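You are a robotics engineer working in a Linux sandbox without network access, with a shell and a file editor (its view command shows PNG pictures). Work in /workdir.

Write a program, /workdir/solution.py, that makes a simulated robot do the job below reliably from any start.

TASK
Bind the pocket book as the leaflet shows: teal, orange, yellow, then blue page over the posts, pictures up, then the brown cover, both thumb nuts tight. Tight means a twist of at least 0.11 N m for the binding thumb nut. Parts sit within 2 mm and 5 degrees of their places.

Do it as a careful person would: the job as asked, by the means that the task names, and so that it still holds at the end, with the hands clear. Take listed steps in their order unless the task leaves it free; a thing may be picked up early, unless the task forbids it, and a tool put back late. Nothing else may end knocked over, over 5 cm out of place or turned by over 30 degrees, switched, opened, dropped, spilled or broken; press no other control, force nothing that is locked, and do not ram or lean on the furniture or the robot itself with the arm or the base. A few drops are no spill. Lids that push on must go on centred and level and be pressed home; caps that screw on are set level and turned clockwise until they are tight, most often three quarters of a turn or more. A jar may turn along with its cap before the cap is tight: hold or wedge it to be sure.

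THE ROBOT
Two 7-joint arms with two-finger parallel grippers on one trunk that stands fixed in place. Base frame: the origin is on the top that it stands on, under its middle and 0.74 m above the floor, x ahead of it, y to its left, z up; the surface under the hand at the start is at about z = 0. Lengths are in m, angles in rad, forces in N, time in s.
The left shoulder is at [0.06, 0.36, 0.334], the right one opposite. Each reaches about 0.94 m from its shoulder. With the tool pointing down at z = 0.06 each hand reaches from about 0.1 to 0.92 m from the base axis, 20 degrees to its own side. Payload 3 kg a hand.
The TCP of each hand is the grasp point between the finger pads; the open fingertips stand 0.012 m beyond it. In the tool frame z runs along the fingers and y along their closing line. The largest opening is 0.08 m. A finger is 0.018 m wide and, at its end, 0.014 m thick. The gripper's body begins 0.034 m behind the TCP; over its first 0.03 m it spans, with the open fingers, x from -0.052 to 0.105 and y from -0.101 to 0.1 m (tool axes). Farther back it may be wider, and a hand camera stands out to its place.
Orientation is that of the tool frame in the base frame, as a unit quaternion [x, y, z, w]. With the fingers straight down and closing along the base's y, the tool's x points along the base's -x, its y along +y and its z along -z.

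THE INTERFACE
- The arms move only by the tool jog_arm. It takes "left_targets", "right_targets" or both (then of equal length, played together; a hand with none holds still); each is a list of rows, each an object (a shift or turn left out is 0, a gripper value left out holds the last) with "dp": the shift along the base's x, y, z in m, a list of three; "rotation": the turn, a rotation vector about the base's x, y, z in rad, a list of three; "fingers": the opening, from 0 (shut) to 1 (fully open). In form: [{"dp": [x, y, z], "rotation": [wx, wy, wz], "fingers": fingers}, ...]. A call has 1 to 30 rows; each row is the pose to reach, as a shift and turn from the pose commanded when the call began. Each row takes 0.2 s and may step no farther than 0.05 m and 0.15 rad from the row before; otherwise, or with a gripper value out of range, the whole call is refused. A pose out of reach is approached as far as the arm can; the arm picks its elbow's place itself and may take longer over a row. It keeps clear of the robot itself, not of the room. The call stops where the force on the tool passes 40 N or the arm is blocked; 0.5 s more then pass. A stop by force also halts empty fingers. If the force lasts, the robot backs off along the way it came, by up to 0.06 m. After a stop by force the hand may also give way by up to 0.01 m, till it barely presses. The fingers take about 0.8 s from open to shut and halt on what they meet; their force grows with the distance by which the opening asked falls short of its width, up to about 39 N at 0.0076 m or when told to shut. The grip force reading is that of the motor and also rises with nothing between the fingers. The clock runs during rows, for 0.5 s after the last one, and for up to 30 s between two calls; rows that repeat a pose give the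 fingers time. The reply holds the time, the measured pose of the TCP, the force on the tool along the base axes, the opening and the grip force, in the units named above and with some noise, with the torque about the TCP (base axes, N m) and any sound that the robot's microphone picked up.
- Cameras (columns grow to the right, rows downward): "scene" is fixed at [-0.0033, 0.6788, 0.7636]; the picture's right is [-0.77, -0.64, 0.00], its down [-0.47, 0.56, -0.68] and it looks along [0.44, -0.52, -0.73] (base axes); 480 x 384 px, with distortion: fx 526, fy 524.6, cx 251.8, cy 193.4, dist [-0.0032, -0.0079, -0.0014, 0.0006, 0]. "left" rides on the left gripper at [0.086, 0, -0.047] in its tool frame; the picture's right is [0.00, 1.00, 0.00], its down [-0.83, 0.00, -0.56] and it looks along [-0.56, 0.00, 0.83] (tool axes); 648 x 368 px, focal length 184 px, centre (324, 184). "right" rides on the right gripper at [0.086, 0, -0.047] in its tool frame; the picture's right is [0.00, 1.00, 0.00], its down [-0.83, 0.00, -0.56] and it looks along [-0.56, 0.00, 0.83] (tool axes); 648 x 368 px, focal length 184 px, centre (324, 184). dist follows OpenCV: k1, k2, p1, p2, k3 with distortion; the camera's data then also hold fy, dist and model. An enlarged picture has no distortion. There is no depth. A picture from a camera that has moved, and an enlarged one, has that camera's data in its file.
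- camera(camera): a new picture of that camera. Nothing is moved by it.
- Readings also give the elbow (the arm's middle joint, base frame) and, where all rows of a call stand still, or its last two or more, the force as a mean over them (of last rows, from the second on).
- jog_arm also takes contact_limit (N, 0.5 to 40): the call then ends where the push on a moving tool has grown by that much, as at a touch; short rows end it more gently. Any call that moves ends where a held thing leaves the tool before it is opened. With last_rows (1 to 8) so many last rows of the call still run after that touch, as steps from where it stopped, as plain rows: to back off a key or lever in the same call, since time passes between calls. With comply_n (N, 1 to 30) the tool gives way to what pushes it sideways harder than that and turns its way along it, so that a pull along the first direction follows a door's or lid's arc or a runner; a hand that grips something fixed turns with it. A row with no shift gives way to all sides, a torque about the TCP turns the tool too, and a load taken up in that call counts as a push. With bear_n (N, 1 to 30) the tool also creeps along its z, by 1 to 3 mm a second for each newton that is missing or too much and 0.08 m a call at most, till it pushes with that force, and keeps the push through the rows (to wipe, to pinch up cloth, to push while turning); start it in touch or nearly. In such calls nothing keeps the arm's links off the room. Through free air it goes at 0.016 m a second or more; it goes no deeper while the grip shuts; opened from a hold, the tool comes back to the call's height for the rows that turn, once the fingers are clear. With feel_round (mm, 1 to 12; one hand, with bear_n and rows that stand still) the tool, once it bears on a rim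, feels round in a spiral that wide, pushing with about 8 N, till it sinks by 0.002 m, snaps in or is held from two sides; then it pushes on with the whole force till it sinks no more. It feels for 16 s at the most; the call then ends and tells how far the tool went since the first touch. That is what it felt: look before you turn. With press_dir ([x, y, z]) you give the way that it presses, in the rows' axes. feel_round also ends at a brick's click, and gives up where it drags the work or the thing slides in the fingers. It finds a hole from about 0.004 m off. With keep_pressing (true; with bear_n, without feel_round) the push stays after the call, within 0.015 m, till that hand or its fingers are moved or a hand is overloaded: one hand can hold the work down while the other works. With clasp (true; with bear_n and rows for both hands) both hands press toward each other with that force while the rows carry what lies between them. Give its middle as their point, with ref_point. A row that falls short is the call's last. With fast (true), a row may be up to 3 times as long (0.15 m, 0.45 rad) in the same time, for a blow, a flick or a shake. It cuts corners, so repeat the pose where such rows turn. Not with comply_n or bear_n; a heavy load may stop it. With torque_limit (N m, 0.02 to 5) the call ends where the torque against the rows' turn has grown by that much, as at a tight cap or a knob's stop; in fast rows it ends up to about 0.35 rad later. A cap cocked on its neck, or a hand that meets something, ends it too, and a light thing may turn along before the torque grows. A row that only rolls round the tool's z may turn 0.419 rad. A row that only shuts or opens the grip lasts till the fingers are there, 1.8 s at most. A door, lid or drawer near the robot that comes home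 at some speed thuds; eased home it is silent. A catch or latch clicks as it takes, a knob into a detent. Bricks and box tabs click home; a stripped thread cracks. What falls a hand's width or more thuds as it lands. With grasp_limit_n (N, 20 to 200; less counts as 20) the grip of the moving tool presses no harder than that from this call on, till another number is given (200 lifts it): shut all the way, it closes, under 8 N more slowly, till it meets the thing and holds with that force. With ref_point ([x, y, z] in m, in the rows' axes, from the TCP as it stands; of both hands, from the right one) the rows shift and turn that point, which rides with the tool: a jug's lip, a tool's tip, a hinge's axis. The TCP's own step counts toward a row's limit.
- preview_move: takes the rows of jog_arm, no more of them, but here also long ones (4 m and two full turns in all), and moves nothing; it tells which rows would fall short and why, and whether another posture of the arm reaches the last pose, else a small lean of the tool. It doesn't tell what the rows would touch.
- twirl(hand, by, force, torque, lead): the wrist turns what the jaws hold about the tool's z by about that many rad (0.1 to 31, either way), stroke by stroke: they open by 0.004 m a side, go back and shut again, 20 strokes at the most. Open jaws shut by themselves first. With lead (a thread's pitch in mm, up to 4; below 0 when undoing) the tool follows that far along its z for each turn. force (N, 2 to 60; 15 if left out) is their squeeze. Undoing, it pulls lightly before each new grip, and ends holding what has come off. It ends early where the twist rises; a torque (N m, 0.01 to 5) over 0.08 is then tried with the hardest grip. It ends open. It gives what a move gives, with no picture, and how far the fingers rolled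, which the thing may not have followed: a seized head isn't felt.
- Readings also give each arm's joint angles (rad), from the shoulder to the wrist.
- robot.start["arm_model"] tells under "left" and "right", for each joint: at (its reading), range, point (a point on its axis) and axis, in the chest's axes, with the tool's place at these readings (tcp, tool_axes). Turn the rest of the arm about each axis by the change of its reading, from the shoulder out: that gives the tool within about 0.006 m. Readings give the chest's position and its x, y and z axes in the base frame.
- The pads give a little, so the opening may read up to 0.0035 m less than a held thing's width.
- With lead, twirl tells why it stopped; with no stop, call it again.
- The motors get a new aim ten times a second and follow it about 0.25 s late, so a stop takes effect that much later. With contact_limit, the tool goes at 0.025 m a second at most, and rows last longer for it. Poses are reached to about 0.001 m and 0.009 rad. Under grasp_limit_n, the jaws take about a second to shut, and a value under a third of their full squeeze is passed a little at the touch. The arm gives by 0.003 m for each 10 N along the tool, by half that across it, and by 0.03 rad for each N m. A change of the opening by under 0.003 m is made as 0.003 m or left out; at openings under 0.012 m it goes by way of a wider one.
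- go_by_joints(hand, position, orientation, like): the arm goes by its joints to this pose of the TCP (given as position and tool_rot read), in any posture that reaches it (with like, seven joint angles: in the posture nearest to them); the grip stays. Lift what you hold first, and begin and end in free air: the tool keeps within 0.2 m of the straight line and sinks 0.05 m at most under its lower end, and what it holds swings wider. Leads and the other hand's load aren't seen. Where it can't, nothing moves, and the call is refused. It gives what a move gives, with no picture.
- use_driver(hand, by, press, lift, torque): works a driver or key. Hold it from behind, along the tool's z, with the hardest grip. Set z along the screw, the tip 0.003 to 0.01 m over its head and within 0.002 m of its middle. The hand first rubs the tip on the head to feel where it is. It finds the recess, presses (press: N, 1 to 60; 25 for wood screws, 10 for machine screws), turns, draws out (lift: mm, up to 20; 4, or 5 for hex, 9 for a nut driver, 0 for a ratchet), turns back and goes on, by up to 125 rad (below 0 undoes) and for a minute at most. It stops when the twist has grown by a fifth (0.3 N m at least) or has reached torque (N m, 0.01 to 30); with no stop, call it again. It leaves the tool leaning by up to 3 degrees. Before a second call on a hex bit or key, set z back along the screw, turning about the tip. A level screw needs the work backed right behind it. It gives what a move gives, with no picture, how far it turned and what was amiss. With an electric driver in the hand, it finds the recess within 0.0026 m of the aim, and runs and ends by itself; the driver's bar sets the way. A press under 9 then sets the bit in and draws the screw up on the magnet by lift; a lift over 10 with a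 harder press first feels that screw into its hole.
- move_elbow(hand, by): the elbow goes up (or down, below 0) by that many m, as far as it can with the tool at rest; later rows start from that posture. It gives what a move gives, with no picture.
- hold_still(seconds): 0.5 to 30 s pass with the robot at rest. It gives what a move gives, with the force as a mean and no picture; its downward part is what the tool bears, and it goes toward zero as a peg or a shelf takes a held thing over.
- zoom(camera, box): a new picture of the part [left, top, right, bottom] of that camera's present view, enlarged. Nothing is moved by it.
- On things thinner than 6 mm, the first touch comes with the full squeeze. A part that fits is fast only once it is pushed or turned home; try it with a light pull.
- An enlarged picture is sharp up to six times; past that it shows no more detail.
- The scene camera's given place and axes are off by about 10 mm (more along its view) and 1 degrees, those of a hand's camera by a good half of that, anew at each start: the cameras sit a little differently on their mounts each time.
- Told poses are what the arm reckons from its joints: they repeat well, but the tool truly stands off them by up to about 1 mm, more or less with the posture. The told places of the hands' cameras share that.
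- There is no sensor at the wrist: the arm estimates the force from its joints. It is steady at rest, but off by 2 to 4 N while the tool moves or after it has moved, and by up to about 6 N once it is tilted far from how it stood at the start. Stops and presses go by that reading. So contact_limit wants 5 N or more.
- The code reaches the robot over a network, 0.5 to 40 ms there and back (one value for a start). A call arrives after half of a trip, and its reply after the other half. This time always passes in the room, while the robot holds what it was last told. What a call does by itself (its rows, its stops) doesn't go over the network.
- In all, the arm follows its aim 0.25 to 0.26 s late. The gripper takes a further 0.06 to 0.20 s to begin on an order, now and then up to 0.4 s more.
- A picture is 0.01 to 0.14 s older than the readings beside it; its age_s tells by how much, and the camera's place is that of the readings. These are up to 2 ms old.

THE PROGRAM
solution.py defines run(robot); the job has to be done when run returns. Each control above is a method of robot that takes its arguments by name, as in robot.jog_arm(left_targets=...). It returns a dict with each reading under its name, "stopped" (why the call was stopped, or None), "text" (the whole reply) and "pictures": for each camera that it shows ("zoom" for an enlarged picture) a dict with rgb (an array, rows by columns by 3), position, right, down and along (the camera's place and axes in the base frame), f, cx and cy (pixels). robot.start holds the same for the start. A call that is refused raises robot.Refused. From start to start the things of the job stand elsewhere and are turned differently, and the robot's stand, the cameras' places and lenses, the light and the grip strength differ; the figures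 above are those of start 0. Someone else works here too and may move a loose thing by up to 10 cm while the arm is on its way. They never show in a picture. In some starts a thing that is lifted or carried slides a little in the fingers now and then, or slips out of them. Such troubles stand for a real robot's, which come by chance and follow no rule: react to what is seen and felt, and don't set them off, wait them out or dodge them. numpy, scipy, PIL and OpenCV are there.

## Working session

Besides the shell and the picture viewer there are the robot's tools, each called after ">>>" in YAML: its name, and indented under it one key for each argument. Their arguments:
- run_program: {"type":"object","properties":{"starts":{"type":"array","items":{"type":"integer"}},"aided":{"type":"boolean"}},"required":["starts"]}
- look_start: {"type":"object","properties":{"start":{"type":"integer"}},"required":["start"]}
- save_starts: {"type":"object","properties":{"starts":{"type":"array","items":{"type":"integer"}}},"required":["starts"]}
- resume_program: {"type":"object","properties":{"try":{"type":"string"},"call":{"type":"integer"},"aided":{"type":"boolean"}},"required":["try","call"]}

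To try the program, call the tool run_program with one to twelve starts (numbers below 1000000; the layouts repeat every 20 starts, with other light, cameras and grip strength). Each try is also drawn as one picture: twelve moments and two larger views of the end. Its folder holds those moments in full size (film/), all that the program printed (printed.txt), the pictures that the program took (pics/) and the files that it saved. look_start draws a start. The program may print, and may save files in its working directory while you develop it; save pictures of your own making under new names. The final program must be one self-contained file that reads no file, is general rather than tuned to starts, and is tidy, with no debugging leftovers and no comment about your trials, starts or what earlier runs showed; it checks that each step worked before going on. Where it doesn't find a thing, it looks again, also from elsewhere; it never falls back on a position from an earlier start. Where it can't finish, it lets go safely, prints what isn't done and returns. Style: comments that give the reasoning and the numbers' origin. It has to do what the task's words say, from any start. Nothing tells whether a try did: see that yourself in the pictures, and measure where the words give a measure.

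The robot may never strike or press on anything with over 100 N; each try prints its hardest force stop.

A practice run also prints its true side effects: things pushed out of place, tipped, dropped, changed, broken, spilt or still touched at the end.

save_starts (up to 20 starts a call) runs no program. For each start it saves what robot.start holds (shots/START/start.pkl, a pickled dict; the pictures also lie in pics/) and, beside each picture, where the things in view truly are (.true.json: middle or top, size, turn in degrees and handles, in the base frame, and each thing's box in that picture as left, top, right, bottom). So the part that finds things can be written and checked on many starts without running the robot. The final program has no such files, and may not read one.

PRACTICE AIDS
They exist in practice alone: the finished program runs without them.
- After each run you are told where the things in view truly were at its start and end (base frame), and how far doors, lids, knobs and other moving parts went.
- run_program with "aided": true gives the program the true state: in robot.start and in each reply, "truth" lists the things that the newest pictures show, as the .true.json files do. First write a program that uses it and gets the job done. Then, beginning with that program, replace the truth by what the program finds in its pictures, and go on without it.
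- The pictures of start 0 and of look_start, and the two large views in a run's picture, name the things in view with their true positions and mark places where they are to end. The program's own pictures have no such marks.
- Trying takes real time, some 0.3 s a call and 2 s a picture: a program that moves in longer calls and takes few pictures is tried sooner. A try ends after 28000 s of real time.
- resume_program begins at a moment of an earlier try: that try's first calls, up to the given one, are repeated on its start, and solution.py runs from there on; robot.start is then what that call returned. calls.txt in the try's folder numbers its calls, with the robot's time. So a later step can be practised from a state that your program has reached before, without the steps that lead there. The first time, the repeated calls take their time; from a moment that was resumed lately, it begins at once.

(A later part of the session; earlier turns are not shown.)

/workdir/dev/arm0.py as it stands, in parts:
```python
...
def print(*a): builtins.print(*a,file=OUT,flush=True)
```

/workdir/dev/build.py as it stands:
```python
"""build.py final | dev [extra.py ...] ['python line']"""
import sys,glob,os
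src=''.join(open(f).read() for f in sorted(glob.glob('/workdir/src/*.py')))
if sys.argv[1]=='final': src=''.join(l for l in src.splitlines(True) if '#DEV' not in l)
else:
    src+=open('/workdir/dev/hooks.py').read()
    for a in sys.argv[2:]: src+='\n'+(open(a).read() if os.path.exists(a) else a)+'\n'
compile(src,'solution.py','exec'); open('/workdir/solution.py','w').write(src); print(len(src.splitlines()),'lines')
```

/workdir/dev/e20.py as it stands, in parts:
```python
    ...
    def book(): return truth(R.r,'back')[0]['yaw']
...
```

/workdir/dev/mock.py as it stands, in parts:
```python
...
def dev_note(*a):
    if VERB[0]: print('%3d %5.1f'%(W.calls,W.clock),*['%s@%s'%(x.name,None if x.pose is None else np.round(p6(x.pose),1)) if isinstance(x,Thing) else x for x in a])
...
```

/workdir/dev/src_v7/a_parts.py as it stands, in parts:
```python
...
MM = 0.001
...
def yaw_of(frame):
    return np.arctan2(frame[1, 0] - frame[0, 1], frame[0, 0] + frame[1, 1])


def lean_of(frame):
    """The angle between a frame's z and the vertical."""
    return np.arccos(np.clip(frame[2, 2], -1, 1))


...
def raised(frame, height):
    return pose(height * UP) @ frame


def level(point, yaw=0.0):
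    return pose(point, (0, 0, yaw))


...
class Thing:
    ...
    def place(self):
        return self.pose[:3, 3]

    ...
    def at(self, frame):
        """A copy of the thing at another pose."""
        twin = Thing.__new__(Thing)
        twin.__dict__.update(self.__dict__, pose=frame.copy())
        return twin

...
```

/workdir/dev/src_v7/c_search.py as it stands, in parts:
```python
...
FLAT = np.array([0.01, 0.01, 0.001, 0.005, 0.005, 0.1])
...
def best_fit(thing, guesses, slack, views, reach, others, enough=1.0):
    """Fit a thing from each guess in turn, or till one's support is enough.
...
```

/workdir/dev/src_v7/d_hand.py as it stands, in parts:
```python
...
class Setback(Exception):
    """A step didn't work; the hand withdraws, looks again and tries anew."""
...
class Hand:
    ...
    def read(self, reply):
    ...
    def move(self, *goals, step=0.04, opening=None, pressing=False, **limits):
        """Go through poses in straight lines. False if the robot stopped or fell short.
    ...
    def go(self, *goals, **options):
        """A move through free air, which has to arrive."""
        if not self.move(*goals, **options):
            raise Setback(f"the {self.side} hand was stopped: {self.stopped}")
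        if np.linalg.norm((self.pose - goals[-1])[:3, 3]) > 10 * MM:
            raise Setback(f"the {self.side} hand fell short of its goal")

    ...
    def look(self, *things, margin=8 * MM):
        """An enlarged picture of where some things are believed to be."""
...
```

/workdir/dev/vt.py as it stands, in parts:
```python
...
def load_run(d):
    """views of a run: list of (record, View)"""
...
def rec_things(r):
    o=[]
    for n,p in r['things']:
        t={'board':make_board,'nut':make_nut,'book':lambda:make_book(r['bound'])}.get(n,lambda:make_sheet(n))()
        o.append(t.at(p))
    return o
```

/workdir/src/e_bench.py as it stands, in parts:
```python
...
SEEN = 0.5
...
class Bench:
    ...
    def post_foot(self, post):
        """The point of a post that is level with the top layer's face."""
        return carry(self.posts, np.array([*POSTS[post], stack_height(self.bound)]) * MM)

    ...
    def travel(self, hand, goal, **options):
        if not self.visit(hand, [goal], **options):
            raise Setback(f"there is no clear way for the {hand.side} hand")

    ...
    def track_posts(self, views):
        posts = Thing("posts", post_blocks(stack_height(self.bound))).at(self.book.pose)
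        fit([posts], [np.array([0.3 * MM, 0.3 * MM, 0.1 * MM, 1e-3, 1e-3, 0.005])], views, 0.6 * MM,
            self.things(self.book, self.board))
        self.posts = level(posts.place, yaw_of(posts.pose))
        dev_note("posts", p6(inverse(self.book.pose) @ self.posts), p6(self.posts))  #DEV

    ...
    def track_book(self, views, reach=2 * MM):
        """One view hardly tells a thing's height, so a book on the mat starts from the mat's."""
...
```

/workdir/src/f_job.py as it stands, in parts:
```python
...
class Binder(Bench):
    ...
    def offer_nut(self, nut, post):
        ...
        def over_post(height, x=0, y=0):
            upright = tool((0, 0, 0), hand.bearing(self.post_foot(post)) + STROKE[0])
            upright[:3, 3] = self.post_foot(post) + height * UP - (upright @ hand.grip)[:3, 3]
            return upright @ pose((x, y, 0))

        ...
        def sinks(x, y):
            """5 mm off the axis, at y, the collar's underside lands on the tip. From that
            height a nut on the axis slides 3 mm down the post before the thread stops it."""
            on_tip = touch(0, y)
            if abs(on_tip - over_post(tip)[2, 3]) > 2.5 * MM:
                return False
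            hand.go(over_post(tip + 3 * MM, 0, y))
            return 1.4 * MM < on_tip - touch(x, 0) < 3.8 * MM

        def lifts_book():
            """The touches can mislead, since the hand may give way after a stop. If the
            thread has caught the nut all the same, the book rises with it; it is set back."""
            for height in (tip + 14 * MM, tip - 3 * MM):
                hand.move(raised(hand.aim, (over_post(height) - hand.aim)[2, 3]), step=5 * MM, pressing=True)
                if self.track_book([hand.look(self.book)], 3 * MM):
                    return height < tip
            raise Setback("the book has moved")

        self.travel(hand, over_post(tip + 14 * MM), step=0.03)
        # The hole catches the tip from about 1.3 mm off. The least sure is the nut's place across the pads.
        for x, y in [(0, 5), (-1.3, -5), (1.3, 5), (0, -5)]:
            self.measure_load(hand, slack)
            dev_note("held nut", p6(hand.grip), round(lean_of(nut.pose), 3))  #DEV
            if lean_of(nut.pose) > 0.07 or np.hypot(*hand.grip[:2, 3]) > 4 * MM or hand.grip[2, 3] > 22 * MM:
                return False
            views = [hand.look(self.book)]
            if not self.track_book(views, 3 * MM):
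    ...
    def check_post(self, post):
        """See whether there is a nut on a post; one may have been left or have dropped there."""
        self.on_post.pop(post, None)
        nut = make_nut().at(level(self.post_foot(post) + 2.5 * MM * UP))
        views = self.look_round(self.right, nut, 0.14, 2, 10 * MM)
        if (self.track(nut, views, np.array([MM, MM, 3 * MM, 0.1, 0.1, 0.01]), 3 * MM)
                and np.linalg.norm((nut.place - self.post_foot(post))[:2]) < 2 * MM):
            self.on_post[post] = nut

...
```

View /tmp/s.png

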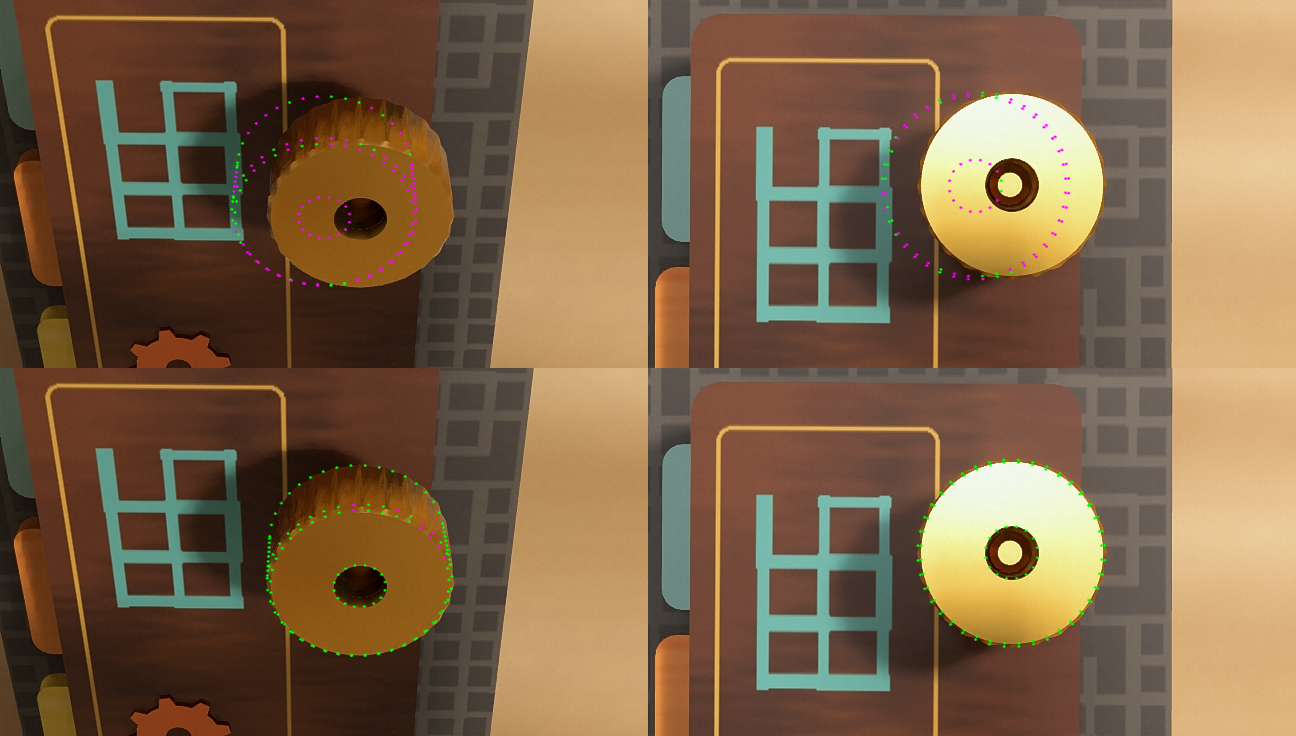

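```bash
cd /workdir; python3 - <<'E'
def sub(p,old,new):
    s=open(p).read(); assert s.count(old)==1,(p,old,s.count(old)); open(p,'w').write(s.replace(old,new))
F,B='src/f_job.py','src/e_bench.py'
sub(B,'''        self.posts = level(posts.place, yaw_of(posts.pose))
''','''        # A book that lies flat is measured to lean by up to 0.02 rad.
        self.posts = level(posts.place, yaw_of(posts.pose)) if lean_of(posts.pose) < 0.035 else posts.pose
''')
sub(F,'''            if abs(on_tip - over_post(tip)[2, 3]) > 2.5 * MM:
                return False
''','''            if on_tip > over_post(tip + 5 * MM)[2, 3]:
                raise Setback("there is something on the post")
            if abs(on_tip - over_post(tip)[2, 3]) > 2.5 * MM:
                return False
''')
s=open(F).read(); a=s.index("            for height in (tip + 14 * MM, tip - 3 * MM):"); b=s.index('''        self.travel(hand, over_post(tip + 14 * MM), step=0.03)''')
s=s[:a]+'''            pull = 17 * MM
            hand.go(raised(hand.aim, (over_post(tip - 3 * MM + pull) - hand.aim)[2, 3]), step=5 * MM)
            views, twin = [hand.look(self.book)], self.book.at(self.book.pose)
            lying, hanging = [best_fit(twin, [raised(self.book.pose, rise)], FLAT, views, 3 * MM, [nut])
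                              for rise in (0, pull)]
            dev_note("pull", round(lying, 2), round(hanging, 2))  #DEV
            if lying > max(hanging, SEEN):
                return False
            hand.move(raised(hand.aim, -pull), step=5 * MM, pressing=True)
            if not self.track_book([hand.look(self.book)], 3 * MM):
                raise Setback("the book has moved")
            return True

'''+s[b:]; open(F,'w').write(s)
sub(F,'''                and np.linalg.norm((nut.place - self.post_foot(post))[:2]) < 2 * MM):''','''                and np.linalg.norm((nut.place - self.post_foot(post))[:2]) < 2.5 * MM):''')
E
cat > dev/t42.py <<'E'
import os; os.environ['OMP_NUM_THREADS']='1'; os.environ['OPENBLAS_NUM_THREADS']='1'
exec(open('/workdir/dev/vt.py').read()); exec(open('/workdir/dev/plan.py').read())
for d,c in [('047_start136',273),('047_start132',281),('047_start147',268),('047_start147',274)]:
    r,v=[x for x in load_run('/workdir/runs/'+d) if x[0]['call']==c][0]; T=rec_things(r); book=[t for t in T if t.name=='book'][0]
    nut=max([t for t in T if t.name=='nut'],key=lambda t:t.place[2]); tw=book.at(book.pose)
    print(d,c,[round(best_fit(tw,[raised(book.pose,z)],FLAT,[v],3*MM,[nut]),2) for z in (0,17*MM)])
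E
(timeout 200 python3 dev/mock.py 3 nut -v > /tmp/m3v.txt 2>&1 &); python3 dev/t42.py; grep -v "preview\|swivel\|raised\|no way\|elbow would" runs/047_start136/dbg.txt | awk '$1>=185 && $1<=262' | cut -c1-220; sleep 45; grep -v "posts \[\| track \|preview\|swivel\|raised\|no way\|elbow would\| book " /tmp/m3v.txt | sed -n '/STAGE nuts/,$p' | cut -c1-170 | head -70
```

```text
047_start136 273 [np.float64(0.4), np.float64(0.8)]
047_start132 281 [np.float64(0.76), np.float64(0.32)]
047_start147 268 [np.float64(0.74), np.float64(0.34)]
047_start147 274 [np.float64(0.78), np.float64(0.25)]
198 195.8 calibrated right [  1.97  -5.63 -18.86   0.02   0.42  -1.72] [0.69 0.7  0.76 0.69 0.54 0.6 ] book@[319.5  24.2  18.9  -0.3   0.2   0.4] err[ 0.5 -0.7 -0.4] yaw 0.4 tilt 0/0 board@[320.2  24.3   0.3  -0.1   0.1 
198 195.8 posts [ 0.29 -0.31  0.07  0.32 -0.19  0.03] [319.76  23.91  18.97   0.     0.     0.44]
198 195.8 book miss 1.0
203 213.6 nuts [(1.67, [0.205, -0.137, 0.0]), (1.57, [0.324, -0.335, 0.0]), (-0.36, [0.604, 0.148, 0.0])]
206 218.2 found 0.85 nut@[ 204.  -135.5   -1.1    1.9    0.6   -0. ] err[ 0.1 -0.7 -1.1] tilt 2/0
210 223.4 track 0.87 moved [ 0.27  0.45  0.04  0.58 -0.58  0.  ] nut@[ 204.3 -135.1    0.     0.6   -0.6    0. ] err[ 0.2 -0.1  0. ] tilt 1/0
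210 223.4 grip [   3.39    0.91   17.29   20.52 -155.88    4.16] 0.038 at [ 207.53 -134.32   17.37   20.72 -156.53    3.49]
212 226.6    move right at [ 208.5  -134.2    23.9    20.92 -156.42    3.54] miss [0.97 0.12 6.53] F [1.6 1.3 2.8] stopped in row 4 (right hand): the force on the tool changed by as much as was asked; the commanded pose 
212 226.6 SETBACK a finger met something beside the nut
219 232.9 book 0.76 moved [ 0.14 -0.46 -0.07 -0.08  0.04  0.06] book@[319.6  23.8  18.8  -0.4   0.2   0.5] err[ 0.7 -1.2 -0.5] yaw 0.5 tilt 0/0
219 232.9 posts [ 0.21 -0.29  0.04  0.4  -0.24 -0.04] [319.82  23.47  18.87   0.     0.     0.41]
219 232.9 book miss 1.1
225 236.7 track 0.25 moved [-0.15  1.68 -7.35  8.58 17.19 -0.01] nut@[281.6  40.9  34.    8.6  17.2  -0. ] err[ 79.6 174.8  33.6] tilt 19/0
230 239.9 nuts [(1.71, [0.32, -0.337, 0.0]), (1.65, [0.202, -0.137, 0.0]), (-0.43, [0.333, -0.005, 0.018]), (-0.6, [0.343, 0.012, 0.038])]
233 243.9 found 0.84 nut@[ 319.1 -337.2   -1.1    0.4   -0.1    0. ] err[ 1.1 -1.3 -1.1] tilt 0/0
237 251.4 track 0.82 moved [-0.15  0.59 -0.08  0.23 -0.13  0.  ] nut@[ 318.9 -336.6   -0.1    0.2   -0.1    0. ] err[ 0.9 -0.7 -0.1] tilt 0/0
237 251.4 grip [   3.5     0.     17.29   -0.   -157.08   -0.  ] 0.038 at [ 322.41 -336.69   17.21    0.06 -157.21   -0.31]
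240 254.8 track 0.86 moved [ 0.25  0.03  0.    0.25  0.27 -0.  ] nut@[ 319.2 -336.6   -0.1    0.5    0.1    0. ] err[ 1.2 -0.6 -0.1] tilt 0/0
242 256.9 stand [ 385.   -105.     10.22    0.16    0.01    9.67] 0.4
253 269.8 found 0.78 nut@[ 385.5 -105.4    8.5    0.8   -1.9    0.1] err[ 1.2 -0.5 -0.5] tilt 2/0
257 271.2 track 0.8 moved [-0.75  0.1  -0.28  0.41 -0.08  0.  ] nut@[ 384.7 -105.3    8.7    0.4   -0.1    0. ] err[ 0.7 -0.3 -0.3] tilt 0/0
257 271.2 grip [ -0.    -0.    18.   -90.   155.88   0.  ] 0.038 at [ 384.71 -105.43   26.72  -89.86  155.64    0.49]
260 274.4 track 0.79 moved [ 0.15  0.25  0.03  0.44 -0.66 -0.  ] nut@[ 384.9 -105.1    8.8    0.8   -0.7   -0. ] err[ 0.8 -0.2 -0.2] tilt 1/0
133 136.2 STAGE nuts
156 162.2 calibrated right [0. 0. 0. 0. 0. 0.] [0.8 0.8 0.8 0.8 0.8 0.8] book@[320.1 124.9  19.    0.    0.    0. ] board@[320.  125.3  -0.    0.    0.    0. ]
161 166.2 nuts [(1.5, [0.231, 0.147, 0.008]), (1.5, [0.473, -0.118, 0.0])]
167 173.6 found 0.8 nut@[230.3 148.1   8.9   0.    0.    0. ]
171 177.2 grip [ -0.   0.  18.   0. 180.   0.] 0.038 at [229.87 147.9   27.     0.   180.     0.  ]
Setback: the right hand was stopped: the held thing left the tool
177 187.3 SETBACK the right hand was stopped: the held thing left the tool
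196 208.3 nuts [(1.5, [0.234, 0.12, 0.008]), (1.5, [0.474, -0.12, 0.0])]
202 216.5 found 0.8 nut@[ 243.2  118.7   19.8 -116.5   -7.4  114.3]
206 223.1 grip [-10.84   0.    10.87   0.    99.79   0.  ] 0.038 at [232.54 120.72  30.65 178.21 -12.66  15.26]
211 229.0 stand [ 385.    -80.     16.47   84.62    2.93 -154.89] -0.4
222 243.2 found 0.8 nut@[385.  -80.   12.6   2.7 -38.9  -0. ]
226 248.4 grip [ -5.08   0.    16.43 171.96  -0.    53.19] 0.038 at [378.56 -80.59  28.54  -6.07 175.31   0.24]
231 254.5 stand [ 385.    -80.      9.7     0.     -0.   -167.92] 0.6
242 268.3 found 0.8 nut@[385.  -79.9   9.    0.    0.    0. ]
246 270.5 grip [ -0.   0.  18.   0. 180.   0.] 0.038 at [385.01 -80.03  27.01   0.   180.     0.  ]
Setback: the right hand was stopped: the held thing left the tool
252 280.5 SETBACK the right hand was stopped: the held thing left the tool
272 303.5 nuts [(1.5, [0.474, -0.119, 0.0]), (0.5, [0.295, 0.126, 0.038])]
278 310.5 found 0.8 nut@[ 473.9 -119.    -0.1    0.     0.     0. ]
282 313.3 grip [ -0.    -0.    18.   -68.88 166.3    0.  ] 0.038 at [ 473.95 -119.1    17.94  -68.88  166.3     0.  ]
Setback: the right hand was stopped: the held thing left the tool
288 323.0 SETBACK the right hand was stopped: the held thing left the tool
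307 345.2 nuts [(1.5, [0.334, 0.248, 0.008]), (0.5, [0.295, 0.128, 0.039])]
313 352.8 found 0.8 nut@[333.3 250.8  23.    0.  180.   -0. ]
317 358.6 grip [  -3.19   -1.84   -1.36  -25.54   -6.84 -148.1 ] 0.038 at [ 335.76  247.74   24.26 -150.5    77.16   25.96]
322 364.7 stand [185.    -5.    24.42  20.55 105.14 -58.77] 1.05
333 379.7 found 0.8 nut@[185.1  -4.8  11.   55.   72.3 -23.3]
337 382.5 grip [ -9.     0.     8.74 125.41  -0.   129.12] 0.03 at [190.47 -11.85  19.77 161.03 -78.75   2.35]
342 388.5 stand [ 360.   -105.     14.43   32.81   37.51  -77.61] 0.8
353 402.5 found 0.8 nut@[ 360.  -104.9   12.9   38.6    5.2   -0. ]
357 404.9 grip [ -5.08   0.    16.43 171.96  -0.    53.19] 0.038 at [ 360.9  -111.19   28.56 -133.14  116.48    5.33]
362 410.8 stand [ 360.   -105.      9.7     0.      0.    -82.36] 0.6
373 424.2 found 0.8 nut@[ 360.1 -105.     8.9    0.     0.     0. ]
377 426.4 grip [  -0.     -0.     18.   -127.28  127.28    0.  ] 0.038 at [ 360.03 -104.86   26.99 -127.28  127.28    0.  ]
384 437.0 held nut [   0.      0.02   17.88  127.28 -127.28   -0.  ] 0.0
386 439.1   touch ['nut']
387 439.1 touch 0 0.005 1.5 touch
389 441.8   touch ['nut']
390 441.8 touch 0.0 0 1.5 touch
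392 443.4 pull 0.8 0.2
393 443.7 held nut [  -0.02   -0.11   18.03  127.28 -127.28    0.  ] 0.0
395 446.0   touch ['nut']
396 446.0 touch 0 -0.005 0.33 touch
398 448.9   touch ['nut']
399 448.9 touch -0.0013000000000000002 0 0.33 touch
401 450.5 pull 0.8 0.2
402 450.8 held nut [   0.15   -0.02   17.86  127.28 -127.28    0.  ] 0.0
404 452.9   touch ['nut']
405 452.9 touch 0 0.005 1.5 touch
407 455.6   touch ['nut']
408 455.6 touch 0.0013000000000000002 0 1.5 touch
410 457.2 pull 0.8 0.2
411 457.5 held nut [   0.08    0.04   17.86  127.28 -127.28   -0.  ] 0.0
413 459.6   touch ['nut']
414 459.6 touch 0 -0.005 1.5 touch
416 462.3   touch ['nut']
417 462.3 touch 0.0 0 1.67 touch
419 463.9 pull 0.8 0.2
420 464.8 stand [385.   -55.     9.7    0.     0.   125.05] -0.0
431 477.8 found 0.8 nut@[384.9 -54.7   8.9   0.    0.    0. ]
435 480.0 grip [   0.     -0.     18.   -173.87   46.59    0.  ] 0.038 at [ 385.15  -54.68   26.83 -173.87   46.59    0.  ]
442 488.7 held nut [ -0.13   0.07  17.75 173.87 -46.59  -0.  ] 0.0
444 490.8   touch ['nut']
445 490.8 touch 0 0.005 1.5 touch
447 493.5   touch ['nut']
448 493.5 touch 0.0 0 1.5 touch
450 495.1 pull 0.8 0.2
451 495.4 held nut [   0.01   -0.01   17.99 -173.87   46.59    0.  ] 0.0
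453 497.7   touch ['nut']
```

```bash
cd /workdir && python3 dev/build.py final && awk 'length>116' solution.py | head; grep -c DEV solution.py; wc -l solution.py
```

```text
1962 lines
0
1962 solution.py
```

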